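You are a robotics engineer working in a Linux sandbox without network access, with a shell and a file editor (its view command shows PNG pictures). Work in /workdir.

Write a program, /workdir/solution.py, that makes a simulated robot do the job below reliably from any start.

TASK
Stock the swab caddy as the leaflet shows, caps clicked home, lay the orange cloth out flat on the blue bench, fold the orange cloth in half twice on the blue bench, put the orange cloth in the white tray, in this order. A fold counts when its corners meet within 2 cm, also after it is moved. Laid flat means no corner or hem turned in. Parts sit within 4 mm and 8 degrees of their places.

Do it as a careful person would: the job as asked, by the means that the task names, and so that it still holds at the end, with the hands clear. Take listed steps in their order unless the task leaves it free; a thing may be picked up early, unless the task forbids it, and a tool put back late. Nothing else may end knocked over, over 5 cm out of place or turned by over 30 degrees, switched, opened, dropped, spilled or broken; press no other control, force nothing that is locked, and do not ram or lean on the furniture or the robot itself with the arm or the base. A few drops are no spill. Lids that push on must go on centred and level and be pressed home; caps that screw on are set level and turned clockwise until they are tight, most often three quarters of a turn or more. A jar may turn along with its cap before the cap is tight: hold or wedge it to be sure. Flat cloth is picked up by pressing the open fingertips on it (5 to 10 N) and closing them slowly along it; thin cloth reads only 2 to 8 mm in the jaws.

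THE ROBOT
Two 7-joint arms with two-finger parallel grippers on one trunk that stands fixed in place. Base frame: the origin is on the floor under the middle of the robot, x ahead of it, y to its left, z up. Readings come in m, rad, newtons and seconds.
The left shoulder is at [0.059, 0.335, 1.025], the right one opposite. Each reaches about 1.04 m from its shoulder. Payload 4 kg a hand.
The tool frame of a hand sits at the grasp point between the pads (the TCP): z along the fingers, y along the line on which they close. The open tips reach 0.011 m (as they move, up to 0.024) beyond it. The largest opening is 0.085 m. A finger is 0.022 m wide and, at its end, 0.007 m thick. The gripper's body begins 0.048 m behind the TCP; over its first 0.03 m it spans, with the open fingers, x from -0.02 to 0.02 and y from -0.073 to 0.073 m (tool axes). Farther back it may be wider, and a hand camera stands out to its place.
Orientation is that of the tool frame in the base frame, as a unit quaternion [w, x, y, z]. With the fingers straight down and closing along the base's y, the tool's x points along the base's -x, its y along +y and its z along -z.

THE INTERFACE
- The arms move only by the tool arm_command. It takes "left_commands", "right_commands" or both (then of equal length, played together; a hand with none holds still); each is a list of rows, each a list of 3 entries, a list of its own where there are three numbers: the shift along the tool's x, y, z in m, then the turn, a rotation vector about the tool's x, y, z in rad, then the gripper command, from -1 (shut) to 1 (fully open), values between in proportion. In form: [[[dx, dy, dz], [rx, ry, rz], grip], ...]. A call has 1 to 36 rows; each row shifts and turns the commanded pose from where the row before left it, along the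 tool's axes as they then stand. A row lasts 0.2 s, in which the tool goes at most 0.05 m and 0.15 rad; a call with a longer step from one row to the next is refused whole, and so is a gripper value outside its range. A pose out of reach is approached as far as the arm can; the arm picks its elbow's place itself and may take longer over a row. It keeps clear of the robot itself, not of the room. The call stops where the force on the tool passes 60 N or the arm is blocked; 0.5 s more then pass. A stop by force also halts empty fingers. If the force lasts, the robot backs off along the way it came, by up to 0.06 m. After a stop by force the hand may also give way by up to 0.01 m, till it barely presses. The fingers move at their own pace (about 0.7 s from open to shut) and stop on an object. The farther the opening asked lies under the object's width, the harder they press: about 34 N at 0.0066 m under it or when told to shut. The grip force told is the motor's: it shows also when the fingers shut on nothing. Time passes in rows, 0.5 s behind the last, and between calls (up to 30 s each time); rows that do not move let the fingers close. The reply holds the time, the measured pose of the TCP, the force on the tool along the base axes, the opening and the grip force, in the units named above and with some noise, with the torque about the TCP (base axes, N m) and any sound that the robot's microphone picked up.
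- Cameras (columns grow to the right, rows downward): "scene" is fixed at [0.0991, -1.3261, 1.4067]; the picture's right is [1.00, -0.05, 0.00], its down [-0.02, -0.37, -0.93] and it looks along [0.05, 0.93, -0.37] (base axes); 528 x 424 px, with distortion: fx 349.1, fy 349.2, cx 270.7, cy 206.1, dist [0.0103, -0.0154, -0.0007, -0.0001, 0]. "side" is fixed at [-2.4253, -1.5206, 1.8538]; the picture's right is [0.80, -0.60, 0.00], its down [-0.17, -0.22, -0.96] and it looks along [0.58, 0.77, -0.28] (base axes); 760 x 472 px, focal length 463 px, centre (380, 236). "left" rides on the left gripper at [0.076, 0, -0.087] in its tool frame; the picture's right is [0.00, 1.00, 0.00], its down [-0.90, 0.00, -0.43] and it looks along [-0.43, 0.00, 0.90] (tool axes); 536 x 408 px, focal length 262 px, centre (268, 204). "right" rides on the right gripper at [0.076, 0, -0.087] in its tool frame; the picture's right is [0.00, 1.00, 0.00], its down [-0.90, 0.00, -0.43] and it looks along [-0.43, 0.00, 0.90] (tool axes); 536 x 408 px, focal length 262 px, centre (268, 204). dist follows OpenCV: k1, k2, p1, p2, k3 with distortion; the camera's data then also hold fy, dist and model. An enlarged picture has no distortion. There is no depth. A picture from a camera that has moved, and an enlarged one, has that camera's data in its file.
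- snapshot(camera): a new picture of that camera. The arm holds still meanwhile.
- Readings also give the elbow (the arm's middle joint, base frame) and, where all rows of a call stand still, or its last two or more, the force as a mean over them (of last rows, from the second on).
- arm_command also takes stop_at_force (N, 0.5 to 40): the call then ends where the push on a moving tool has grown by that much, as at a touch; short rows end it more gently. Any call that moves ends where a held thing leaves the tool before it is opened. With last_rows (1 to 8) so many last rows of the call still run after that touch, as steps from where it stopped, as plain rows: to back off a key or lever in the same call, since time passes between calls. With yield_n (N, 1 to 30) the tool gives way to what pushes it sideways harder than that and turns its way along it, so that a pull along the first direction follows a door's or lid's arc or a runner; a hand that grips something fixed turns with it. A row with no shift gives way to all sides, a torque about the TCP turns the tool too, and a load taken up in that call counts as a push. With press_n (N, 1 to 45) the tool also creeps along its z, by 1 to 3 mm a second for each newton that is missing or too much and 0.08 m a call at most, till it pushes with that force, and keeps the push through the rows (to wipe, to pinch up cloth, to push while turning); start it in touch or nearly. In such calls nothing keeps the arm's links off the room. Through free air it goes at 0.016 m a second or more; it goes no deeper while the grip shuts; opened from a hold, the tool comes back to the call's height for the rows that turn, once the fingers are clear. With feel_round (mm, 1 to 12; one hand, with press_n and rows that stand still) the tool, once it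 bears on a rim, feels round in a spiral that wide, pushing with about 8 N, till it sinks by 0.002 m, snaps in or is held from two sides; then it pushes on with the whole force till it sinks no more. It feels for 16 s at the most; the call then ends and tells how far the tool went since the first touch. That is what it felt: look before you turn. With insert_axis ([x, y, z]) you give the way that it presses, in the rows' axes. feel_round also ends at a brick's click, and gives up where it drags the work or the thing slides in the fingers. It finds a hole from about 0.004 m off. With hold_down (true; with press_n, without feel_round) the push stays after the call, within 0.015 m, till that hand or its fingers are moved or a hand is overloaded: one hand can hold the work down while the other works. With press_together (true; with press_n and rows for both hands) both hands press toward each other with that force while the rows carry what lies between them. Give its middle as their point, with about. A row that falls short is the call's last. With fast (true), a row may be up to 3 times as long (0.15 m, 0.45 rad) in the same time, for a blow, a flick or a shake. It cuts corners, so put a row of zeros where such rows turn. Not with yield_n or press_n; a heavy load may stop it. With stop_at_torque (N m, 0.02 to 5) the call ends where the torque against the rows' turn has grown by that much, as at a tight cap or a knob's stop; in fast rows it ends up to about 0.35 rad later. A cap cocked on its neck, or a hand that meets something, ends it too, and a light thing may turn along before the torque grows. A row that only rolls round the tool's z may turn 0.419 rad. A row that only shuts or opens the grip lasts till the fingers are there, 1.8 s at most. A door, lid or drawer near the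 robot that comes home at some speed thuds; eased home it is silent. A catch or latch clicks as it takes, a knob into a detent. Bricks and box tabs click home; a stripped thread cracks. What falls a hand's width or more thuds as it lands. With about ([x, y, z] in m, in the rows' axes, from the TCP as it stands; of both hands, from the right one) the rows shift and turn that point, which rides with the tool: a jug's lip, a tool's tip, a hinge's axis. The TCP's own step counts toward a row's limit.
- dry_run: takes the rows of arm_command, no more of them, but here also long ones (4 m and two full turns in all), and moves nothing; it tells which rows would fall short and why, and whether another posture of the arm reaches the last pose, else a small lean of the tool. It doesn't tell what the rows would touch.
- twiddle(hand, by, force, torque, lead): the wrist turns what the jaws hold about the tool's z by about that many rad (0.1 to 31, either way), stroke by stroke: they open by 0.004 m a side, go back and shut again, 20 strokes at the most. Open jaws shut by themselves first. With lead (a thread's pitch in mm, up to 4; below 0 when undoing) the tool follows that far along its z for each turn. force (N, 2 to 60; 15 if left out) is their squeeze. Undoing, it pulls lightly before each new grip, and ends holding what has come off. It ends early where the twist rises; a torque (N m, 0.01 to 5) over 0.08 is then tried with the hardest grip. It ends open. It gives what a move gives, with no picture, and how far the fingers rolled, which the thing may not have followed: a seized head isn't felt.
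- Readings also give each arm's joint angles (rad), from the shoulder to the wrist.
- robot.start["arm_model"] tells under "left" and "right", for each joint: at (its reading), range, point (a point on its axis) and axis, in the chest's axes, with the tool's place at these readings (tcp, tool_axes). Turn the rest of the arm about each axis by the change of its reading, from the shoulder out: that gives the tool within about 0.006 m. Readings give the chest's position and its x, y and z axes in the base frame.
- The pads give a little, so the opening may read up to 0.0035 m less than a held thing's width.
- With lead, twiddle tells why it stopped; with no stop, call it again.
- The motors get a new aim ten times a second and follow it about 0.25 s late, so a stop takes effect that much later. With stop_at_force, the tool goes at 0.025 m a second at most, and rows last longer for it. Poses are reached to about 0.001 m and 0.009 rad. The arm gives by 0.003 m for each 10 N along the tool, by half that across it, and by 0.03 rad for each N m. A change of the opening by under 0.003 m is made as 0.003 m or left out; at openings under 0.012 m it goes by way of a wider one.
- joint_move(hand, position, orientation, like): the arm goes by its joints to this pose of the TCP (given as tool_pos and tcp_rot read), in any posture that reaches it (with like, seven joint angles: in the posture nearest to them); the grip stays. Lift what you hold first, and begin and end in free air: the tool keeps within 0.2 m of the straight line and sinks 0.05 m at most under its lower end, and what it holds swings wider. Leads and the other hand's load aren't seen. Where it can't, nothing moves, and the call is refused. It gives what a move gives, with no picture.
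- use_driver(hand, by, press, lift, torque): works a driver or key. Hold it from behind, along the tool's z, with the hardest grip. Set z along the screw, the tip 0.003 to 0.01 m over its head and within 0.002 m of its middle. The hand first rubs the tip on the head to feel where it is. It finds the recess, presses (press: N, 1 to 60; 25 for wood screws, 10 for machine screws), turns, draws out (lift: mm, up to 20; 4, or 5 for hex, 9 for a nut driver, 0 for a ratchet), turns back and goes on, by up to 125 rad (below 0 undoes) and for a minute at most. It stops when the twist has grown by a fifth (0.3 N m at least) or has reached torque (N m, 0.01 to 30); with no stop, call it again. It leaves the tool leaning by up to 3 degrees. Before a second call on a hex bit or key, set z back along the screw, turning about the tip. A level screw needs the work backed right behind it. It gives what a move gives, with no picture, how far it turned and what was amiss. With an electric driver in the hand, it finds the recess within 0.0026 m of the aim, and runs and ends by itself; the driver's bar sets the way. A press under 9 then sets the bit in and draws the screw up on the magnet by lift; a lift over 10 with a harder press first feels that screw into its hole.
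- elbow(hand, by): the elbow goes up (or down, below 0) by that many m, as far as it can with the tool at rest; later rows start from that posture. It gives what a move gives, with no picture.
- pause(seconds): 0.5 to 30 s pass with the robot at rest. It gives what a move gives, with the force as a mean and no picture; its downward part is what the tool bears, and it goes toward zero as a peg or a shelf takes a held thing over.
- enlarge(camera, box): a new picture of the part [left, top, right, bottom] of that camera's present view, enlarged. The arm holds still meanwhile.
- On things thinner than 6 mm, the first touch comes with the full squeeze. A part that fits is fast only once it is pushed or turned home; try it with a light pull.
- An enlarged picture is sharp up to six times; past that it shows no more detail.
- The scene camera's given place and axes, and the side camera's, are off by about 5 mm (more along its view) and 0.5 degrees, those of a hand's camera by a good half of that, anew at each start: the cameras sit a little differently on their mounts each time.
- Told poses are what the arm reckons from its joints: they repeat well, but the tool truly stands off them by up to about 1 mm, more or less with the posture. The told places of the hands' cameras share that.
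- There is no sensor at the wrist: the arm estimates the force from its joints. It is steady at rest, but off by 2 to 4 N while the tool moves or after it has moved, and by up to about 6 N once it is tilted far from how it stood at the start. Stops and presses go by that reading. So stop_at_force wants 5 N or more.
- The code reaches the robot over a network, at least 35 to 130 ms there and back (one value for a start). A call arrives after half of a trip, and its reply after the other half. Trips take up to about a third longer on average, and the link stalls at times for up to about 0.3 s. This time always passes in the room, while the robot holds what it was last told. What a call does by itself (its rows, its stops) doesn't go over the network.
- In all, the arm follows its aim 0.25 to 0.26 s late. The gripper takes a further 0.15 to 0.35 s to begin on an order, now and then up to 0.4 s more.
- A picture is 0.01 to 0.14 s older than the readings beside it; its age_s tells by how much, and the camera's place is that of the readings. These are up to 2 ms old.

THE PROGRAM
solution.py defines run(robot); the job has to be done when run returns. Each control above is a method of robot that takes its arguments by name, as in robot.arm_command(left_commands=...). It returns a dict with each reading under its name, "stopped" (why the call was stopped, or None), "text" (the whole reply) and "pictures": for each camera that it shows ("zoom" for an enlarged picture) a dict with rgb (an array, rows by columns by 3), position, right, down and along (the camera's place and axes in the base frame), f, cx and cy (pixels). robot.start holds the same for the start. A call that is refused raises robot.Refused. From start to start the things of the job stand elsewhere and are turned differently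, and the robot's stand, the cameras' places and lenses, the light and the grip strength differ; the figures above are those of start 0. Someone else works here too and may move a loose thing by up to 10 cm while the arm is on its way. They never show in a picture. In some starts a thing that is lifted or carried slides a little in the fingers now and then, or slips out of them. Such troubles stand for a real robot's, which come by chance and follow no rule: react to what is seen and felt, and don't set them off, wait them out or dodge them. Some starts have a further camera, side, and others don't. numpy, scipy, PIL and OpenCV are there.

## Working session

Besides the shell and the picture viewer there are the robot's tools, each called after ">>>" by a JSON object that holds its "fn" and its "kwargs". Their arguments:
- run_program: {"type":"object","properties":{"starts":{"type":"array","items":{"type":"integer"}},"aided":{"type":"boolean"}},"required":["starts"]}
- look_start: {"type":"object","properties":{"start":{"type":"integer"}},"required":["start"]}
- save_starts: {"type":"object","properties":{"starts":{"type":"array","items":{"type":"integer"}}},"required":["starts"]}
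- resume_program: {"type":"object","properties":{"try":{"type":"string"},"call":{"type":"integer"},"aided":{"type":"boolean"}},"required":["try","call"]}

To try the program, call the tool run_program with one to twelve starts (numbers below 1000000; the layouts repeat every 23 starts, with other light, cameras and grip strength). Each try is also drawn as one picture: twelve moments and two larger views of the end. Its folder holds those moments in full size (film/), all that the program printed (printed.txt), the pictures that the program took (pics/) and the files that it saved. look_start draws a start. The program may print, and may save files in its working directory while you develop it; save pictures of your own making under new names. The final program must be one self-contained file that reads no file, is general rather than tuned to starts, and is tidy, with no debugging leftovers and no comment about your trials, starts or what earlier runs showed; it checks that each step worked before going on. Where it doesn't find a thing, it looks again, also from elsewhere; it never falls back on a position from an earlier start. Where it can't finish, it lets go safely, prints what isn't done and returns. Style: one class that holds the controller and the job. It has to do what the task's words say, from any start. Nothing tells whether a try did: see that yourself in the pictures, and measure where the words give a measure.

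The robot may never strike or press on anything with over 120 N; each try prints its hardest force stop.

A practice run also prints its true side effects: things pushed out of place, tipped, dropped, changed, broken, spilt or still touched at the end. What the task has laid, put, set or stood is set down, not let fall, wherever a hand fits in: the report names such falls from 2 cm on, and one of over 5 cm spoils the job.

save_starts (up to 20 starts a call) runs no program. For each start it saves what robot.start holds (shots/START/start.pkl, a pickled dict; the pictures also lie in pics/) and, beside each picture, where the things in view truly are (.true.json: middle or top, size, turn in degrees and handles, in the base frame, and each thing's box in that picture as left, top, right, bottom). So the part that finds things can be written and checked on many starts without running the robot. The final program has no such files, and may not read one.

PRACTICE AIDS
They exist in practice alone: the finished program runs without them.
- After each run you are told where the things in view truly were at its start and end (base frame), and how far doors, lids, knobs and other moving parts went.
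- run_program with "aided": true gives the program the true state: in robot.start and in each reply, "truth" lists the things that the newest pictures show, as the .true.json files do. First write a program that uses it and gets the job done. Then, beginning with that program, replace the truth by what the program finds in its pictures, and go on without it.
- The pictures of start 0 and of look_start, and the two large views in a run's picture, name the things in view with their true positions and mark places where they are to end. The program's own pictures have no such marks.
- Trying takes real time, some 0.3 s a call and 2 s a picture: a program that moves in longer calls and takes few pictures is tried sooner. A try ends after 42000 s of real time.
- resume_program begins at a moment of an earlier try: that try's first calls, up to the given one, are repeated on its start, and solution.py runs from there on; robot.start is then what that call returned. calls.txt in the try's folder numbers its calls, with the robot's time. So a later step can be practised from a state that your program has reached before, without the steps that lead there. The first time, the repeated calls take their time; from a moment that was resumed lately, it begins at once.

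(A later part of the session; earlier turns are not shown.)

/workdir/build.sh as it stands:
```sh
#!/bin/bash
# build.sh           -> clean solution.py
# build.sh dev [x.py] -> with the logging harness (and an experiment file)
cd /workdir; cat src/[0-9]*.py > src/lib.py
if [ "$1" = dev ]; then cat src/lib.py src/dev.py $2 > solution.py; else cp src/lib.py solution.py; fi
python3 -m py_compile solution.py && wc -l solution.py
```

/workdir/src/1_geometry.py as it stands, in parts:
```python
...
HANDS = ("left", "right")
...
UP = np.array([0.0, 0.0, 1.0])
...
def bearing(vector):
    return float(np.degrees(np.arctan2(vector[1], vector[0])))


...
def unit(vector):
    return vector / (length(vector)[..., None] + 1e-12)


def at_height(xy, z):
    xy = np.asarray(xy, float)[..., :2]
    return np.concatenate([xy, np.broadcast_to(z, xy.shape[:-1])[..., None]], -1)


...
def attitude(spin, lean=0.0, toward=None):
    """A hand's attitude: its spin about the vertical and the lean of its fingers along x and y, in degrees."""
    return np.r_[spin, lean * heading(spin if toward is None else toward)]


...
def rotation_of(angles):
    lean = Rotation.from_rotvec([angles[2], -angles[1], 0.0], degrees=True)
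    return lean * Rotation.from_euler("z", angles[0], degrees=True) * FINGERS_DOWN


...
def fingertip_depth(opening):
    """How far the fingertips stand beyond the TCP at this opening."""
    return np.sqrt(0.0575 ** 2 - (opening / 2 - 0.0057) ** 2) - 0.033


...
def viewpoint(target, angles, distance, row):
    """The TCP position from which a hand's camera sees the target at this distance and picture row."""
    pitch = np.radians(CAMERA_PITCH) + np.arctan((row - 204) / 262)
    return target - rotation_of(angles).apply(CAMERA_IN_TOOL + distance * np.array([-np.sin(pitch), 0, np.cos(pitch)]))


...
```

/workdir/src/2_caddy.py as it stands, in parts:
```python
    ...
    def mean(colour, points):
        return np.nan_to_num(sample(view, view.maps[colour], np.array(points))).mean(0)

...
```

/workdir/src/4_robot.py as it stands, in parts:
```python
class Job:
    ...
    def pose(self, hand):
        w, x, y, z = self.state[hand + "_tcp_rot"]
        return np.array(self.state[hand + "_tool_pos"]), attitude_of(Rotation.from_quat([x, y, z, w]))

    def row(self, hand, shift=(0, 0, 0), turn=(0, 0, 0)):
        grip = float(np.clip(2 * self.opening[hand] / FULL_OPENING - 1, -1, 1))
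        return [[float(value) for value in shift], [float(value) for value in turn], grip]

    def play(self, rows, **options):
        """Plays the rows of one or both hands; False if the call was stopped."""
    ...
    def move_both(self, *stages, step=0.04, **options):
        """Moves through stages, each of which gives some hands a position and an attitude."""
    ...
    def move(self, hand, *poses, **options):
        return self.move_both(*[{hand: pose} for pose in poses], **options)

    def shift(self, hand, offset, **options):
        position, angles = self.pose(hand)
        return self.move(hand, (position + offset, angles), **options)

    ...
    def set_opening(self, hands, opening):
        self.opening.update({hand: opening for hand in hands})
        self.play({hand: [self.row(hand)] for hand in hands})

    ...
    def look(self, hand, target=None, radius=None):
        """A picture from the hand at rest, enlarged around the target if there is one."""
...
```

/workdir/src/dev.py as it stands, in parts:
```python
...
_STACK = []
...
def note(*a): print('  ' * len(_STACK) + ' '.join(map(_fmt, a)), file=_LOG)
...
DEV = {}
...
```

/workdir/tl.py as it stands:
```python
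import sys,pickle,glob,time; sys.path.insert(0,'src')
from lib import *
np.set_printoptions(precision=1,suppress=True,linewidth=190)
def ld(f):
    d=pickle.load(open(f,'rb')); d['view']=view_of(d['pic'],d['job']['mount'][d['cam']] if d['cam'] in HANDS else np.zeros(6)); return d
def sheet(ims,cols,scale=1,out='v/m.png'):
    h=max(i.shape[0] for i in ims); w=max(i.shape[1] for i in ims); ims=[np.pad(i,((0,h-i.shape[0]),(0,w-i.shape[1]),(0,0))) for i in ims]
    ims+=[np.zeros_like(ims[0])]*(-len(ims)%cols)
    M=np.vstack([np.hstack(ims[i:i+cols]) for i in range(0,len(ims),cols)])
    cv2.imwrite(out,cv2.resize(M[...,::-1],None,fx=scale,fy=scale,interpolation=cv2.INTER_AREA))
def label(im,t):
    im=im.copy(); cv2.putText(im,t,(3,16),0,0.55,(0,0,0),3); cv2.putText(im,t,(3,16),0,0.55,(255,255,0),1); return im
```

View /workdir/runs/011_start0/film.png

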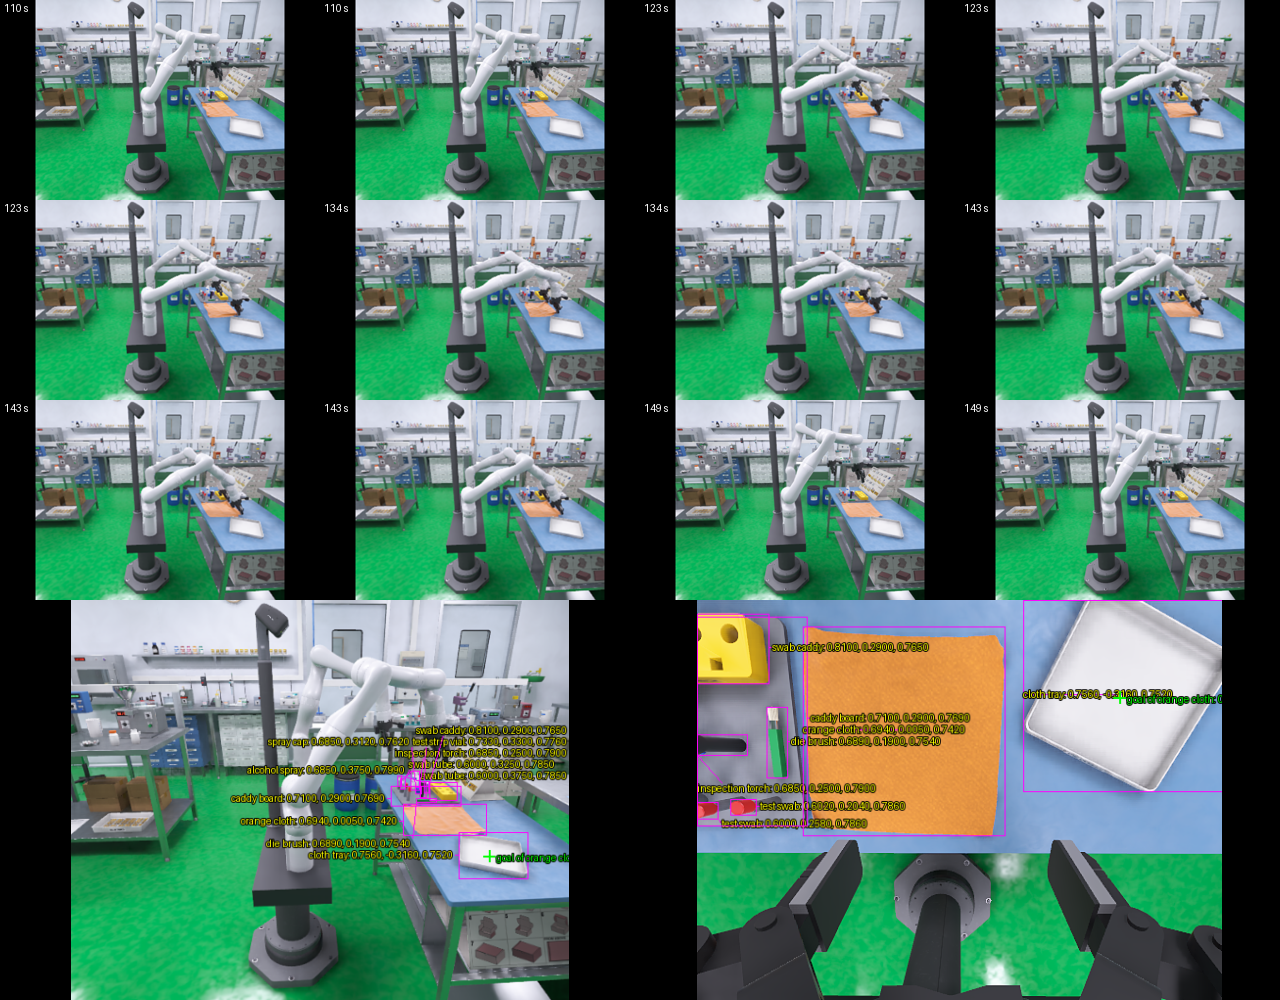

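```bash
cd /workdir; cat > t.py <<'E'
from tl import *
import os
fs=['004/a0','004/a1','004/a2','004/a3','004/a4','004/a5','004/a6','004/a7','004/a8','006/l0','006/l1','006/l3','008/a0','008/a2','008/a4','008/a5','011/a0','011/a2','011/a5','011/a7']
sheet([label(cv2.resize(cv2.imread('runs/%s_start0/%s.png'%tuple(f.split('/')))[...,::-1],(536,408)),f) for f in fs],5,0.7)
E
python3 t.py; for r in 004 006 008; do echo == $r; sed -n '/^def run/,$p' runs/${r}_start0/solution.py; grep cloth runs/${r}_start0/printed.txt | cut -c1-160; done
```

```text
== 004
def run(robot):
    b=B(robot)
    b.jm('left',[0.55,0.25,1.0],down(0,10)); b.st('left')
    b.jm('right',[0.55,-0.25,1.0],down(0,10)); b.st('right')
    b.go('right',[([0.70,-0.08,0.98],down(20,25))]); b.st('right')
    b.snap('right','a0'); b.cloth()
    b.snap('right','a1',[168,128,368,280])
    b.go('right',[([0.55,-0.25,1.0],down(0,10))])
    c=np.array(b.thing('orange cloth')[0]['own_corners'][3])
    R=down(-30,15)
    p=c+[0.002,-0.018,0]
    b.go('left',[([p[0],p[1],0.9],R,grip_of(0.03)),([p[0],p[1],0.78],R)]); b.st('left')
    b.snap('left','a2')
    b.go('left',[([p[0],p[1],0.745],R)],step=0.005,stop_at_force=6); b.st('left')
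    b.snap('left','a3')
    b.hold('left',[grip_of(0.03)]*3+[grip_of(w) for w in np.linspace(0.03,0,10)]+[-1]*3,press_n=7); b.st('left')
    b.snap('left','a4'); b.cloth()
    b.go('left',[([p[0],p[1],0.80],R)],step=0.02); b.st('left')
    b.snap('left','a5'); b.cloth()
    b.go('left',[([0.68,0.0,1.15],down(-30,30))],step=0.03); b.st('left')
    b.snap('left','a6'); b.cloth()
    b.snap('scene','a7',[330,120,480,270]); b.cloth()
    robot.pause(seconds=2)
    b.snap('scene','a8',[330,120,480,270]); b.cloth()
 cloth [[0.823, -0.037, 0.741], [0.801, -0.12, 0.741], [0.777, -0.109, 0.786], [0.709, 0.019, 0.741]] open 0.24 top 0.799
 cloth [[0.823, -0.037, 0.741], [0.801, -0.121, 0.741], [0.759, -0.108, 0.788], [0.7, 0.005, 0.741]] open 0.24 top 0.8
 cloth [[0.823, -0.037, 0.741], [0.801, -0.121, 0.741], [0.759, -0.111, 0.786], [0.704, 0.006, 0.761]] open 0.25 top 0.802
 cloth [[0.717, 0.043, 0.884], [0.689, -0.084, 0.772], [0.644, 0.029, 0.886], [0.681, -0.002, 1.111]] open 0.15 top 1.14
 cloth [[0.721, 0.032, 0.881], [0.7, -0.084, 0.772], [0.66, 0.009, 0.882], [0.681, -0.002, 1.111]] open 0.14 top 1.14
 cloth [[0.699, 0.032, 0.881], [0.701, -0.084, 0.772], [0.64, 0.009, 0.885], [0.681, -0.002, 1.111]] open 0.14 top 1.14
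== 006
def run(robot):
    b=B(robot)
    b.grip['left']=-1
    b.go('right',[([0.60,-0.25,1.0],down(40,30))]); b.st('right')
    k=0
    for spin in (-30,30,90,-90):
        R0=lean(spin,40,-40)
        R1=lean(spin,30,-60)
        print(reach('left',[0.66,-0.10,1.14],R0))
        b.go('left',[([0.66,0.0,1.14],R0),([0.66,-0.10,1.14],R0),([0.66,-0.10,1.095],R0)],step=0.03)
        b.cloth('hang')
        b.go('left',[([0.66,-0.02,1.05],R0),([0.66,0.10,0.92],R1),([0.66,0.18,0.81],R1)],step=0.025)
        b.st('left')
        b.go('right',[([0.62,-0.08,0.96],down(60,20))])
        b.snap('right',f'l{k}'); b.cloth('laid')
        b.go('right',[([0.60,-0.25,1.0],down(40,30))])
        k+=1
hang cloth [[0.699, 0.032, 0.881], [0.701, -0.084, 0.772], [0.64, 0.009, 0.885], [0.681, -0.002, 1.111]] open 0.14 top 1.14
laid cloth [[0.715, 0.036, 0.741], [0.651, -0.153, 0.742], [0.616, -0.004, 0.741], [0.653, 0.173, 0.77]] open 0.38 top 0.798
hang cloth [[0.715, 0.036, 0.741], [0.651, -0.153, 0.742], [0.616, -0.004, 0.741], [0.653, 0.173, 0.77]] open 0.38 top 0.798
laid cloth [[0.658, 0.041, 0.741], [0.751, -0.14, 0.741], [0.62, 0.008, 0.741], [0.65, 0.156, 0.777]] open 0.4 top 0.801
hang cloth [[0.658, 0.041, 0.741], [0.751, -0.14, 0.741], [0.62, 0.008, 0.741], [0.65, 0.156, 0.777]] open 0.4 top 0.801
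laid cloth [[0.646, 0.045, 0.741], [0.679, -0.137, 0.741], [0.624, 0.046, 0.741], [0.655, 0.151, 0.788]] open 0.31 top 0.802
hang cloth [[0.646, 0.045, 0.741], [0.679, -0.137, 0.741], [0.624, 0.046, 0.741], [0.655, 0.151, 0.788]] open 0.31 top 0.802
laid cloth [[0.63, -0.026, 0.753], [0.766, -0.059, 0.752], [0.629, -0.001, 0.817], [0.694, 0.045, 1.014]] open 0.15 top 1.025
== 008
def run(robot):
    b=B(robot)
    p=b.snap('right','a0'); c=b.cloth()[:,:2]
    A,Bq=c[3],c[0]; d=(Bq-A)/np.linalg.norm(Bq-A); n=np.array([d[1],-d[0]]); L=np.linalg.norm(Bq-A)
    n*=np.sign((c.mean(0)-A)@n)
    b.go('right',[([0.62,-0.15,0.95],None)])
    pinch(b,{'left':(A+0.014*d+0.012*n,ang(d)),'right':(Bq-0.014*d+0.012*n,ang(d))})
    b.snap('right','a1'); b.snap('left','a2')
    chord=L-0.03
    pl,al=b.pose('left'); pr,ar=b.pose('right'); print(al,ar)
    def both(x,z,t,y=0.0): return {'left':([x,y+chord/2,z],att(0,t)),'right':([x,y-chord/2,z],att(0,t))}
    b.go2([{'left':(pl+[0,0,0.1],None),'right':(pr+[0,0,0.1],None)},both(0.7,1.1,30)],step=0.03)
    b.st('left');b.st('right')
    b.snap('scene','a3',[330,120,480,270]); b.cloth()
    b.go2([both(0.85,1.08,55),both(0.85,1.02,50),both(0.56,0.775,0)],step=0.025)
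    b.snap('scene','a4',[330,160,480,310]); b.cloth()
    b.hold(['left','right'],[0.04])
    b.go2([both(0.53,0.9,0),{'left':([0.5,0.3,1.0],att(0,10),0.085),'right':([0.62,-0.05,1.05],att(0,15),0.085)}])
    b.snap('right','a5'); b.cloth()
 cloth [[0.789, -0.03, 0.743], [0.634, -0.152, 0.741], [0.634, -0.016, 0.746], [0.577, 0.164, 0.741]] open 0.63 top 0.769
 cloth [[0.713, -0.128, 1.071], [0.692, -0.132, 0.803], [0.678, 0.141, 0.816], [0.729, 0.128, 1.083]] open 0.12 top 1.099
 cloth [[0.558, -0.129, 0.751], [0.805, -0.128, 0.741], [0.781, 0.164, 0.753], [0.578, 0.129, 0.752]] open 0.83 top 0.767
 cloth [[0.552, -0.135, 0.751], [0.804, -0.128, 0.741], [0.781, 0.164, 0.754], [0.584, 0.134, 0.743]] open 0.83 top 0.765
```

View /workdir/v/m.png

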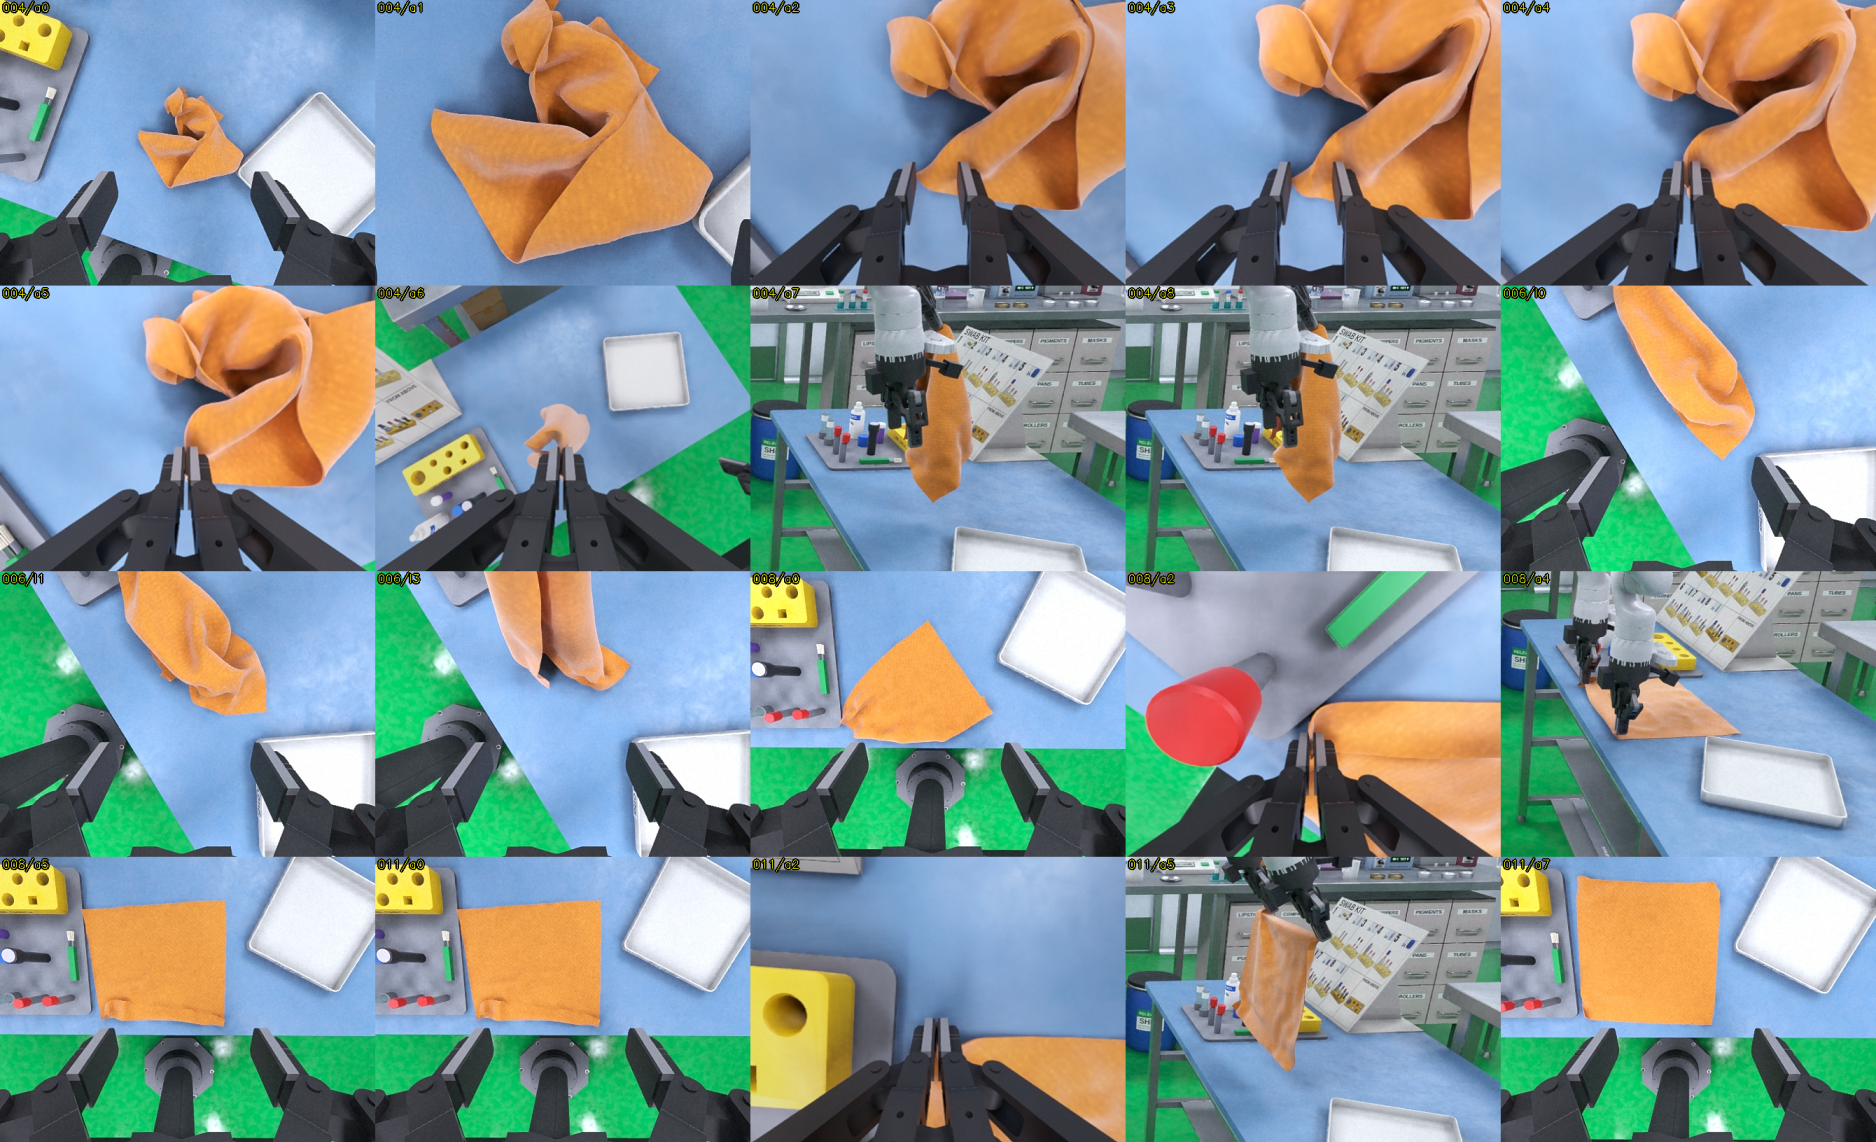

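```bash
cd /workdir; sed -n '/^def run/,$p' runs/011_start0/solution.py; tail -3 runs/011_start0/calls.txt | cut -c1-200
cat > t.py <<'E'
import json,glob,numpy as np
for s in range(23):
    for f in glob.glob(f'shots/{s}/pics/*scene*.true.json'):
        T=json.load(open(f))['things']; t=[t for t in T if t['name']=='white tray'][0]; c=[t for t in T if t['name']=='orange cloth'][0]
        a=np.radians(t['yaw']); R=np.array([[np.cos(a),-np.sin(a)],[np.sin(a),np.cos(a)]]); P=np.array([[1,1],[1,-1],[-1,-1],[-1,1]])*[.11,.105]@R.T+t['top'][:2]
        k=P[:,1].argmax(); print(s,t['top'][:2],t['yaw'],'leftmost',P[k].round(3),c['centre'],c['lies_open'],[ (x['name'],x.get('centre')) for x in T if 'leaf' in x['name']])
E
python3 t.py
```

```text
def run(robot):
    b=B(robot)
    p=b.snap('right','a0'); c=b.cloth()[:,:2]
    A,Bq=c[2],c[1]; d=(Bq-A)/np.linalg.norm(Bq-A); n=np.array([d[1],-d[0]]); L=np.linalg.norm(Bq-A)
    n*=np.sign((c.mean(0)-A)@n)
    b.go2([{'right':([0.72,-0.13,0.85],att(0,20)),'left':([0.72,0.13,0.85],att(0,20))}])
    pinch2(b,{'right':(Bq-0.008*d+0.012*n,ang(d))},n=4)
    pr,ar=b.pose('right')
    b.go('right',[(pr+[0,0.02,0.015],None)])
    b.snap('left','a1'); c=b.cloth()[:,:2]
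    pinch2(b,{'left':(c[2]+0.008*d+0.012*n,ang(d))},n=4)
    b.snap('left','a2'); b.cloth()
    if min(b.last['left_opening'],b.last['right_opening'])<0.001: return
    chord=L-0.014
    pl,al=b.pose('left'); pr,ar=b.pose('right'); print(al,ar)
    def both(x,z,t,y=0.0): return {'left':([x,y+chord/2,z],att(0,t)),'right':([x,y-chord/2,z],att(0,t))}
    b.go2([{'left':(pl+[0,0,0.1],None),'right':(pr+[0,0,0.1],None)},both(0.66,1.1,30)],step=0.03)
    b.st('left');b.st('right')
    b.snap('scene','a5',[330,120,480,270]); b.cloth()
    b.go2([both(0.55,1.08,20),both(0.55,1.04,20),both(0.815,0.775,30)],step=0.025)
    b.snap('scene','a6',[330,160,480,310]); b.cloth()
    b.hold(['left','right'],[0.03])
    b.go2([both(0.80,0.9,30),{'left':([0.5,0.3,1.0],att(0,10),0.085),'right':([0.62,-0.05,1.05],att(0,15),0.085)}])
    b.snap('right','a7'); b.cloth()
62 145.5 s arm_command
63 148.8 s arm_command
64 148.9 s snapshot
0 [0.756, -0.316] -116.0 leftmost [ 0.71  -0.171] [0.745, -0.081, 0.76] 0.24 []
1 [0.743, -0.4] -65.0 leftmost [ 0.792 -0.256] [0.745, -0.082, 0.76] 0.24 []
2 [0.707, -0.367] -63.0 leftmost [ 0.751 -0.221] [0.745, -0.082, 0.76] 0.24 []
3 [0.7, -0.371] -95.0 leftmost [ 0.605 -0.252] [0.745, -0.082, 0.76] 0.24 []
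4 [0.777, -0.335] -87.0 leftmost [ 0.876 -0.22 ] [0.745, -0.082, 0.76] 0.24 []
5 [0.718, -0.308] -70.0 leftmost [ 0.779 -0.169] [0.745, -0.082, 0.76] 0.24 []
6 [0.724, -0.369] -74.0 leftmost [ 0.795 -0.234] [0.745, -0.082, 0.76] 0.24 []
7 [0.764, -0.3] -129.0 leftmost [ 0.752 -0.148] [0.744, -0.082, 0.761] 0.22 []
8 [0.74, -0.351] -75.0 leftmost [ 0.813 -0.218] [0.745, -0.081, 0.76] 0.24 []
9 [0.728, -0.435] -91.0 leftmost [ 0.625 -0.323] [0.745, -0.082, 0.76] 0.24 []
10 [0.675, -0.37] -81.0 leftmost [ 0.761 -0.245] [0.745, -0.082, 0.76] 0.24 []
11 [0.741, -0.379] -114.0 leftmost [ 0.69  -0.236] [0.745, -0.082, 0.76] 0.24 []
12 [0.697, -0.402] -66.0 leftmost [ 0.748 -0.259] [0.745, -0.082, 0.76] 0.24 []
13 [0.665, -0.369] -94.0 leftmost [ 0.568 -0.252] [0.745, -0.081, 0.76] 0.24 []
14 [0.718, -0.321] -79.0 leftmost [ 0.8   -0.193] [0.745, -0.081, 0.76] 0.24 []
15 [0.76, -0.388] -104.0 leftmost [ 0.685 -0.256] [0.745, -0.082, 0.76] 0.24 []
16 [0.704, -0.366] -114.0 leftmost [ 0.653 -0.223] [0.745, -0.082, 0.76] 0.24 []
17 [0.69, -0.394] -116.0 leftmost [ 0.644 -0.249] [0.745, -0.081, 0.76] 0.24 []
18 [0.66, -0.36] -107.0 leftmost [ 0.592 -0.224] [0.745, -0.082, 0.76] 0.24 []
19 [0.756, -0.354] -109.0 leftmost [ 0.693 -0.216] [0.745, -0.082, 0.76] 0.24 []
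20 [0.687, -0.416] -79.0 leftmost [ 0.769 -0.288] [0.745, -0.082, 0.76] 0.24 []
21 [0.689, -0.409] -104.0 leftmost [ 0.614 -0.277] [0.745, -0.081, 0.76] 0.24 []
22 [0.714, -0.301] -67.0 leftmost [ 0.768 -0.159] [0.745, -0.079, 0.761] 0.22 []
```

```bash
cd /workdir; cat > x_cl.py <<'E'
import json as _json
def C(job, tag='', snap=None):
    if snap: job.robot.snapshot(camera=snap)
    for t in job.robot.truth or []:
        if t['name']=='orange cloth':
            note('TRUE',tag,str(np.round(np.array(t['own_corners'])*1000-[0,0,740]).astype(int).tolist()).replace(' ',''),'open',t['lies_open'],'top',round(t['top_z']*1000-740), {k:v for k,v in t.items() if k not in ('name','centre','corners','top_z','own_corners','lies_open','box')} or '')
            return np.array(t['own_corners'])
def adopt(job):
    for h in HANDS: job.opening[h]=job.state[h+'_opening'] if job.state[h+'_grip_force']<5 else 0.0
    job.bench=0.74
def tip_pose(spot, angles, opening=0.0, z=0.74):
    R=rotation_of(angles); x=R.apply([1,0,0])
    off=R.apply([-0.011*np.clip(x[2]/0.1,-1,1),0,fingertip_depth(opening)])
    return at_height(spot,z)-off, angles
def shot(job,hand,target,radius,tag):
    _STACK.append(tag); v=job.look(hand,np.array(target),radius); _STACK.pop(); return C(job,tag)
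def over(job,tag):
    job.opening.update(left=0.085,right=0.085)
    job.move_both({h:(at_height(job.pose(h)[0],max(0.92,job.pose(h)[0][2])),job.pose(h)[1]) for h in HANDS},{'left':([0.52,0.3,1.0],attitude(0,10)),'right':([0.62,-0.02,1.05],attitude(0,15))})
    return shot(job,'right',[0.69,0,0.74],0.17,tag)
E
cat > x1.py <<'E'
def main(job):
    adopt(job); c=over(job,'a')
    a=attitude(60,55); tg=np.array([0.575,0.125,0.745])
    job.move('right',(viewpoint(tg,a,0.27,130),a)); c=shot(job,'right',tg,0.05,'b')
    d=unit((c[3]-c.mean(0))[:2]); an=attitude(-20,0)
    job.opening['left']=0.0
    p0=c[3,:2]-0.05*d; p1=c[3,:2]+0.01*d
    job.move('left',tip_pose(p0,an,z=0.86),tip_pose(p0,an,z=0.745)); shot(job,'right',tg,0.05,'c')
    job.move('left',tip_pose(p0+0.03*d,an,z=0.745),step=0.005); shot(job,'right',tg,0.05,'d')
    job.move('left',tip_pose(p0+0.045*d,an,z=0.745),step=0.005); shot(job,'right',tg,0.05,'e')
    job.move('left',tip_pose(p0+0.045*d,an,z=0.738),step=0.005); shot(job,'right',tg,0.05,'f')
    job.move('left',tip_pose(p0+0.045*d,an,z=0.80)); shot(job,'right',tg,0.05,'g')
    # pinch in the middle of the near hem, let go, stamp
    tg=np.array([0.60,0.04,0.745]); job.move('right',(viewpoint(tg,a,0.27,130),a))
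    an=attitude(0,0); q=np.array([0.60,0.04]); job.opening['left']=0.03
    job.move('left',tip_pose(q,an,0.03,0.80),tip_pose(q,an,0.03,0.743)); 
    rows=[]
    for w in [0.03]*2+list(np.linspace(0.03,0,6))+[0]:
        job.opening['left']=w; rows.append(job.row('left'))
    job.play({'left':rows},press_n=7); job.set_opening(['left'],0.0); shot(job,'right',tg,0.05,'h')
    job.set_opening(['left'],0.012); job.shift('left',0.05*UP); shot(job,'right',tg,0.05,'i')
    job.opening['left']=0; job.move('left',tip_pose(q,an,0.0,0.77),tip_pose(q,an,0.0,0.738),step=0.01); shot(job,'right',tg,0.05,'j')
    job.shift('left',0.05*UP); shot(job,'right',tg,0.05,'k')
    over(job,'l')
DEV.update(main=main,first=64)
E
cat > sh.py <<'E'
import sys; from tl import *
run=sys.argv[1]; cols=int(sys.argv[2]); sc=float(sys.argv[3]); fs=sorted(glob.glob(f'runs/{run}*/*.pkl'))
if len(sys.argv)>4: fs=[f for f in fs if int(sys.argv[4])<=int(f.split('/')[-1][:4])<=int(sys.argv[5])]
if len(sys.argv)>6: fs=[f for f in fs if any(k in f.split('/')[-1] for k in sys.argv[6].split(','))]
sheet([label(pickle.load(open(f,'rb'))['pic']['rgb'],f.split('/')[-1][:-4]) for f in fs],cols,sc)
E
./build.sh dev "x_cl.py x1.py"
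```

```text
1017 solution.py
```

>>> {"fn": "resume_program", "kwargs": {"try": "011_start0", "call": 64, "aided": true}}

```text
start 0: the program ran to its end; ended at 199 s after 40 calls; force stops 0; side effects: none; picture: runs/025_start0/film.png
truly, at the start (base frame, m): alcohol spray middle [0.685, 0.375, 0.799], turned -90.0 degrees; swab tube middle [0.6, 0.375, 0.785], turned -90.0 degrees; swab tube middle [0.6, 0.325, 0.785], turned -90.0 degrees; inspection torch middle [0.685, 0.25, 0.79], turned -90.0 degrees; die brush middle [0.689, 0.19, 0.754], turned -90.0 degrees; test strip vial middle [0.733, 0.33, 0.776], turned -90.0 degrees; spray cap middle [0.685, 0.312, 0.762], turned -90.0 degrees; test swab middle [0.599, 0.258, 0.786], turned -90.0 degrees; test swab middle [0.602, 0.204, 0.786], turned -90.0 degrees; orange cloth middle [0.745, -0.081, 0.76], its own corners [[0.823, -0.037, 0.741], [0.801, -0.12, 0.741], [0.777, -0.109, 0.786], [0.709, 0.019, 0.741]], 24% lying open; blue bench top [0.81, 0.05, 0.74], turned -90.0 degrees; white tray top [0.756, -0.316, 0.744], turned -116.0 degrees; caddy board middle [0.71, 0.29, 0.769], turned -90.0 degrees; swab caddy middle [0.81, 0.29, 0.765], turned -90.0 degrees
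truly, at the end (base frame, m): alcohol spray middle [0.685, 0.375, 0.799], turned -90.0 degrees; swab tube middle [0.6, 0.375, 0.785], turned -90.0 degrees; swab tube middle [0.6, 0.325, 0.785], turned -90.0 degrees; inspection torch middle [0.685, 0.25, 0.79], turned -90.0 degrees; die brush middle [0.689, 0.19, 0.754], turned -90.0 degrees; test strip vial middle [0.733, 0.33, 0.776], turned -90.0 degrees; spray cap middle [0.685, 0.312, 0.762], turned -90.0 degrees; test swab middle [0.6, 0.258, 0.786], turned -90.0 degrees; test swab middle [0.602, 0.204, 0.786], turned -90.0 degrees; orange cloth middle [0.679, 0.02, 0.742], its own corners [[0.52, -0.096, 0.747], [0.801, -0.13, 0.741], [0.837, 0.147, 0.743], [0.55, 0.159, 0.756]], 94% lying open; blue bench top [0.81, 0.05, 0.74], turned -90.0 degrees; white tray top [0.756, -0.316, 0.744], turned -116.0 degrees; caddy board middle [0.71, 0.29, 0.769], turned -90.0 degrees; swab caddy middle [0.81, 0.29, 0.765], turned -90.0 degrees; cloth tray middle [0.756, -0.316, 0.752], turned -116.0 degrees
truly, parts that move: pink mailer left outer wall turns from 90 (shut) to 0 (open) degrees: -0 at the start, -0 to -0 on the way, -0 at the end
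```

```bash
cd /workdir; grep -v -E "pic [0-9]" runs/025_start0/log.txt | cut -c1-150; python3 sh.py 025 4 0.8
```

```text
#65 t150.3 l [0.5204, 0.2997, 0.999] F[-1.2, 1.0, 0.1] op 0.0848 r [0.6192, -0.0205, 1.0488] F[-0.6, -0.3, -0.2] op 0.0852  
TRUE a [[544,-133,7],[826,-137,1],[846,139,3],[566,143,19]] open 0.97 top 19 
#68 t154.7 r [0.4931, -0.0181, 0.8226] F[1.2, -1.2, -1.5] op 0.0852  
TRUE b [[544,-133,7],[826,-137,1],[846,139,3],[566,143,19]] open 0.97 top 19 
#71 t158.4 l [0.5994, 0.1047, 0.7708] F[-0.6, 0.0, 1.8] op 0.0000  
TRUE c [[544,-133,7],[826,-137,1],[846,139,3],[566,143,19]] open 0.97 top 19 
#74 t161.8 l [0.5798, 0.1285, 0.7699] F[-0.6, -0.3, 0.4] op 0.0000  
TRUE d [[544,-133,7],[826,-137,1],[846,139,3],[566,143,19]] open 0.98 top 19 
#77 t164.5 l [0.5697, 0.14, 0.7695] F[-0.9, 0.6, 0.6] op 0.0000  
TRUE e [[544,-133,7],[826,-137,1],[846,139,3],[558,153,17]] open 0.98 top 17 
#80 t166.8 l [0.5702, 0.1394, 0.7655] F[-2.2, 2.8, 6.5] op 0.0000  
TRUE f [[544,-133,7],[826,-137,1],[846,139,3],[556,157,10]] open 0.98 top 10 
#83 t169.1 l [0.5686, 0.1397, 0.8213] F[-0.5, 0.7, 0.5] op 0.0000  
TRUE g [[534,-124,7],[818,-128,1],[838,148,3],[551,160,16]] open 0.98 top 16 
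#86 t172.6 r [0.518, -0.1016, 0.8226] F[0.8, -1.6, -0.5] op 0.0852  
#87 t174.2 l [0.6002, 0.0388, 0.7664] F[-1.3, -0.4, 1.3] op 0.0300  
#88 t182.6 l [0.6015, 0.0393, 0.7657] F[-0.6, -0.4, 6.1] op 0.0081 press_n=7  
#89 t183.4 l [0.6015, 0.0393, 0.7657] F[-0.6, -0.4, 6.0] op 0.0081  
TRUE h [[520,-95,7],[801,-130,1],[837,148,3],[551,155,16]] open 0.93 top 25 
#92 t186.6 l [0.6014, 0.0393, 0.766] F[-1.6, -0.8, 0.9] op 0.0116  
#93 t187.6 l [0.6001, 0.0397, 0.8106] F[-0.8, 0.3, 0.0] op 0.0116  
TRUE i [[520,-96,7],[801,-130,1],[837,147,3],[550,158,16]] open 0.94 top 17 
#96 t190.7 l [0.6005, 0.0396, 0.7651] F[-0.2, 0.5, 5.3] op 0.0000  
TRUE j [[520,-96,7],[801,-130,1],[837,147,3],[550,158,16]] open 0.93 top 22 
#99 t193.0 l [0.5998, 0.0403, 0.8123] F[-1.1, -0.1, -1.6] op 0.0000  
TRUE k [[520,-96,7],[801,-130,1],[837,147,3],[550,159,16]] open 0.94 top 17 
#102 t197.7 l [0.5206, 0.3007, 1.0007] F[-0.4, 1.0, -0.6] op 0.0852 r [0.6211, -0.0207, 1.05] F[0.0, 0.2, -0.9] op 0.0852  
TRUE l [[520,-96,7],[801,-130,1],[837,147,3],[550,159,16]] open 0.94 top 17 
```

View /workdir/v/m.png

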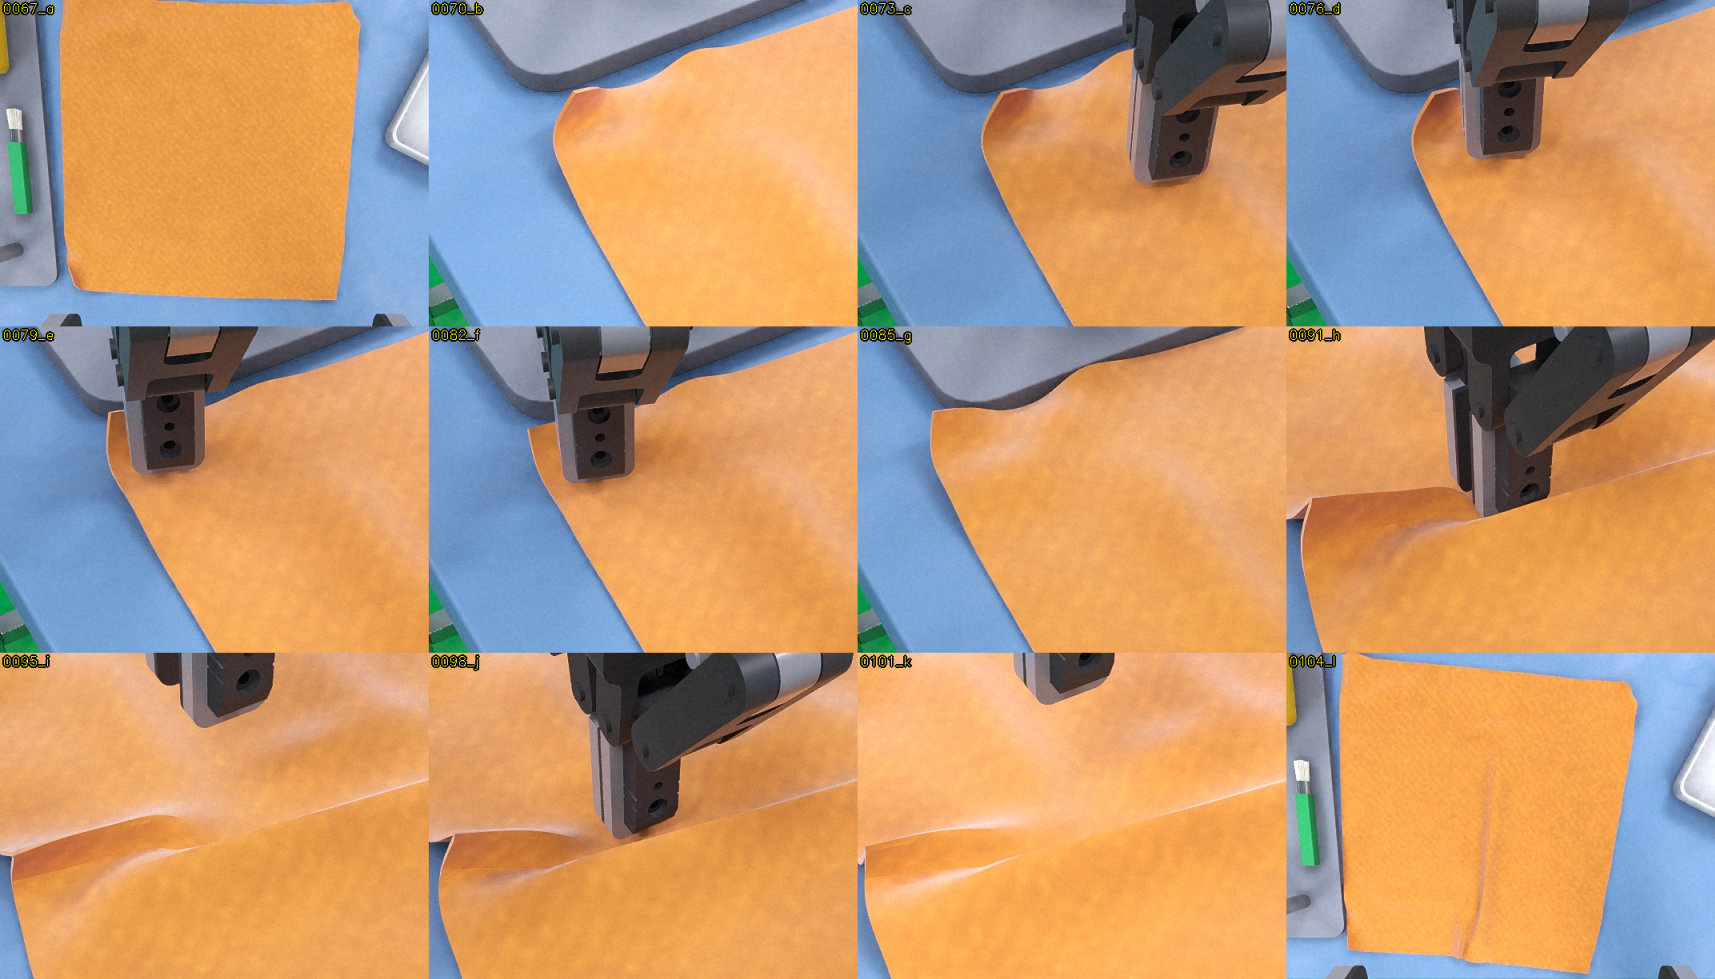

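```bash
cd /workdir; cat >> x_cl.py <<'E'
def close_on(job,hand,w,n=5,pre=2,press=7,to=0.0):
    rows=[]
    for x in [w]*pre+list(np.linspace(w,to,n+1)[1:])+[to]:
        job.opening[hand]=x; rows.append(job.row(hand))
    if not job.play({hand:rows},press_n=press): job.set_opening([hand],to)
def dev_sq(c,k):
    """corner k's offset from where the other three put it: along diagonal (inward +), across, height"""
    ideal=c[(k+1)%4]+c[(k-1)%4]-c[(k+2)%4]; d=unit((c.mean(0)-ideal)[:2]); e=(c[k]-ideal)[:2]
    note('DEV corner',k,'in %.0f across %.0f z %.0f'%(e@d*1000,np.cross(d,e)*1000,c[k][2]*1000-740))
E
cat > x1.py <<'E'
def main(job):
    adopt(job); c=over(job,'a')
    a=attitude(-60,55); 
    job.opening['right']=0.0
    # drag the cloth a bit to the right so that the left corners are clear of the board
    job.move('right',tip_pose([0.65,-0.11],attitude(0,0),z=0.80),tip_pose([0.65,-0.11],attitude(0,0),z=0.745))
    job.move('right',tip_pose([0.65,-0.11],attitude(0,0),z=0.740),tip_pose([0.675,-0.13],attitude(0,0),z=0.740),step=0.005)
    job.shift('right',0.05*UP); c=over(job,'a')
    a=attitude(60,55); tg=at_height(c[3],0.745)
    job.move('right',(viewpoint(tg,a,0.27,130),a)); c=shot(job,'right',tg,0.05,'b'); dev_sq(c,3)
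    d=unit((c[3]-c.mean(0))[:2]); an=attitude(-40,0)
    job.opening['left']=0.0
    p0=c[3,:2]-0.03*d
    job.move('left',tip_pose(p0,an,z=0.86),tip_pose(p0,an,z=0.746))
    job.move('left',tip_pose(p0+0.034*d,an,z=0.744),tip_pose(p0+0.034*d,an,z=0.738),step=0.005); shot(job,'right',tg,0.05,'c')
    job.shift('left',0.04*UP,step=0.01); c=shot(job,'right',tg,0.05,'d'); dev_sq(c,3)
    p0=c[3,:2]-0.004*d
    job.move('left',tip_pose(p0,an,z=0.76),tip_pose(p0,an,z=0.738),step=0.01); job.robot.pause(seconds=5); shot(job,'right',tg,0.05,'e')
    job.shift('left',0.04*UP,step=0.01); c=shot(job,'right',tg,0.05,'f'); dev_sq(c,3)
    # c0 with the right hand: closing along the diagonal
    over(job,'g')
    a=attitude(-60,55); tg=at_height(c[0],0.745)
    job.move('left',(viewpoint(tg,a,0.27,130),a)); c=shot(job,'left',tg,0.05,'h'); dev_sq(c,0)
    d=unit((c.mean(0)-c[0])[:2])
    for spin,ins,w in ((bearing(d)-90,0.006,0.03),(bearing(d),0.016,0.026)):
        an=attitude(spin,0); q=c[0,:2]+ins*d; job.opening['right']=w
        job.move('right',tip_pose(q,an,w,0.80),tip_pose(q,an,w,0.743)); close_on(job,'right',w); shot(job,'left',tg,0.05,'i')
        job.shift('right',0.04*UP,step=0.01); shot(job,'left',tg,0.05,'j')
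        job.shift('right',-0.035*UP,step=0.01); job.set_opening(['right'],0.02); job.shift('right',0.05*UP); c=shot(job,'left',tg,0.05,'k'); dev_sq(c,0)
    over(job,'l')
DEV.update(main=main,first=64)
E
./build.sh dev "x_cl.py x1.py"
```

```text
1032 solution.py
```

>>> {"fn": "resume_program", "kwargs": {"try": "011_start0", "call": 64, "aided": true}}

```text
start 0: the program ran to its end; ended at 242 s after 59 calls; force stops 0; side effects: none; picture: runs/026_start0/film.png
truly, at the start (base frame, m): alcohol spray middle [0.685, 0.375, 0.799], turned -90.0 degrees; swab tube middle [0.6, 0.375, 0.785], turned -90.0 degrees; swab tube middle [0.6, 0.325, 0.785], turned -90.0 degrees; inspection torch middle [0.685, 0.25, 0.79], turned -90.0 degrees; die brush middle [0.689, 0.19, 0.754], turned -90.0 degrees; test strip vial middle [0.733, 0.33, 0.776], turned -90.0 degrees; spray cap middle [0.685, 0.312, 0.762], turned -90.0 degrees; test swab middle [0.599, 0.258, 0.786], turned -90.0 degrees; test swab middle [0.602, 0.204, 0.786], turned -90.0 degrees; orange cloth middle [0.745, -0.081, 0.76], its own corners [[0.823, -0.037, 0.741], [0.801, -0.12, 0.741], [0.777, -0.109, 0.786], [0.709, 0.019, 0.741]], 24% lying open; blue bench top [0.81, 0.05, 0.74], turned -90.0 degrees; white tray top [0.756, -0.316, 0.744], turned -116.0 degrees; caddy board middle [0.71, 0.29, 0.769], turned -90.0 degrees; swab caddy middle [0.81, 0.29, 0.765], turned -90.0 degrees
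truly, at the end (base frame, m): alcohol spray middle [0.685, 0.375, 0.799], turned -90.0 degrees; swab tube middle [0.6, 0.375, 0.785], turned -90.0 degrees; swab tube middle [0.6, 0.325, 0.785], turned -90.0 degrees; inspection torch middle [0.685, 0.25, 0.79], turned -90.0 degrees; die brush middle [0.689, 0.19, 0.754], turned -90.0 degrees; test strip vial middle [0.733, 0.33, 0.776], turned -90.0 degrees; spray cap middle [0.685, 0.312, 0.762], turned -90.0 degrees; test swab middle [0.6, 0.258, 0.786], turned -90.0 degrees; test swab middle [0.602, 0.204, 0.786], turned -90.0 degrees; orange cloth middle [0.665, 0.001, 0.742], its own corners [[0.527, -0.152, 0.749], [0.805, -0.13, 0.741], [0.805, 0.151, 0.743], [0.517, 0.13, 0.755]], 96% lying open; blue bench top [0.81, 0.05, 0.74], turned -90.0 degrees; white tray top [0.756, -0.316, 0.744], turned -116.0 degrees; caddy board middle [0.71, 0.29, 0.769], turned -90.0 degrees; swab caddy middle [0.81, 0.29, 0.765], turned -90.0 degrees; cloth tray middle [0.756, -0.316, 0.752], turned -116.0 degrees
truly, parts that move: pink mailer left outer wall turns from 90 (shut) to 0 (open) degrees: -0 at the start, -0 to -0 on the way, -0 at the end
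```

```bash
cd /workdir; grep -E "TRUE|DEV|press_n|STOP|Error" runs/026_start0/log.txt | cut -c1-150; python3 sh.py 026 5 0.7
```

```text
TRUE a [[544,-133,7],[826,-137,1],[846,139,3],[566,143,19]] open 0.97 top 19 
TRUE a [[572,-164,7],[850,-135,1],[842,139,3],[564,113,19]] open 0.98 top 19 
TRUE b [[572,-164,7],[850,-135,1],[842,139,3],[564,113,19]] open 0.98 top 19 
DEV corner 3 in -2 across 2 z 19
TRUE c [[566,-160,7],[848,-136,1],[842,140,3],[547,132,6]] open 0.99 top 10 
TRUE d [[560,-155,7],[843,-132,1],[836,146,3],[550,129,48]] open 0.98 top 48 
DEV corner 3 in -6 across 3 z 48
TRUE e [[553,-148,6],[837,-128,1],[833,148,3],[541,143,8]] open 0.99 top 10 
TRUE f [[549,-143,7],[832,-125,1],[830,153,3],[543,141,47]] open 0.98 top 47 
DEV corner 3 in -7 across 2 z 47
TRUE g [[539,-134,7],[822,-114,1],[820,161,4],[531,152,15]] open 0.98 top 15 
TRUE h [[539,-134,7],[822,-114,1],[820,161,4],[531,152,15]] open 0.98 top 15 
DEV corner 0 in -3 across -12 z 7
#98 t205.8 r [0.5445, -0.1284, 0.7653] F[-0.3, 0.1, 6.8] op 0.0000 press_n=7  
TRUE i [[544,-129,0],[812,-125,1],[811,153,3],[522,142,15]] open 0.97 top 15 
TRUE j [[534,-142,9],[812,-125,1],[811,153,3],[522,142,15]] open 0.97 top 15 
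TRUE k [[528,-148,4],[812,-125,1],[811,153,3],[522,142,15]] open 0.98 top 15 
DEV corner 0 in -5 across -12 z 4
#110 t227.2 r [0.5398, -0.1353, 0.7654] F[-1.0, 1.2, 7.4] op 0.0020 press_n=7  
TRUE i [[529,-147,11],[809,-128,1],[808,153,3],[520,137,15]] open 0.96 top 15 
TRUE j [[528,-148,48],[802,-132,1],[805,151,3],[517,129,15]] open 0.94 top 48 
TRUE k [[527,-152,9],[805,-130,1],[805,151,3],[517,130,15]] open 0.96 top 15 
DEV corner 0 in 6 across -8 z 9
TRUE l [[527,-152,9],[805,-130,1],[805,151,3],[517,130,15]] open 0.96 top 15 
```

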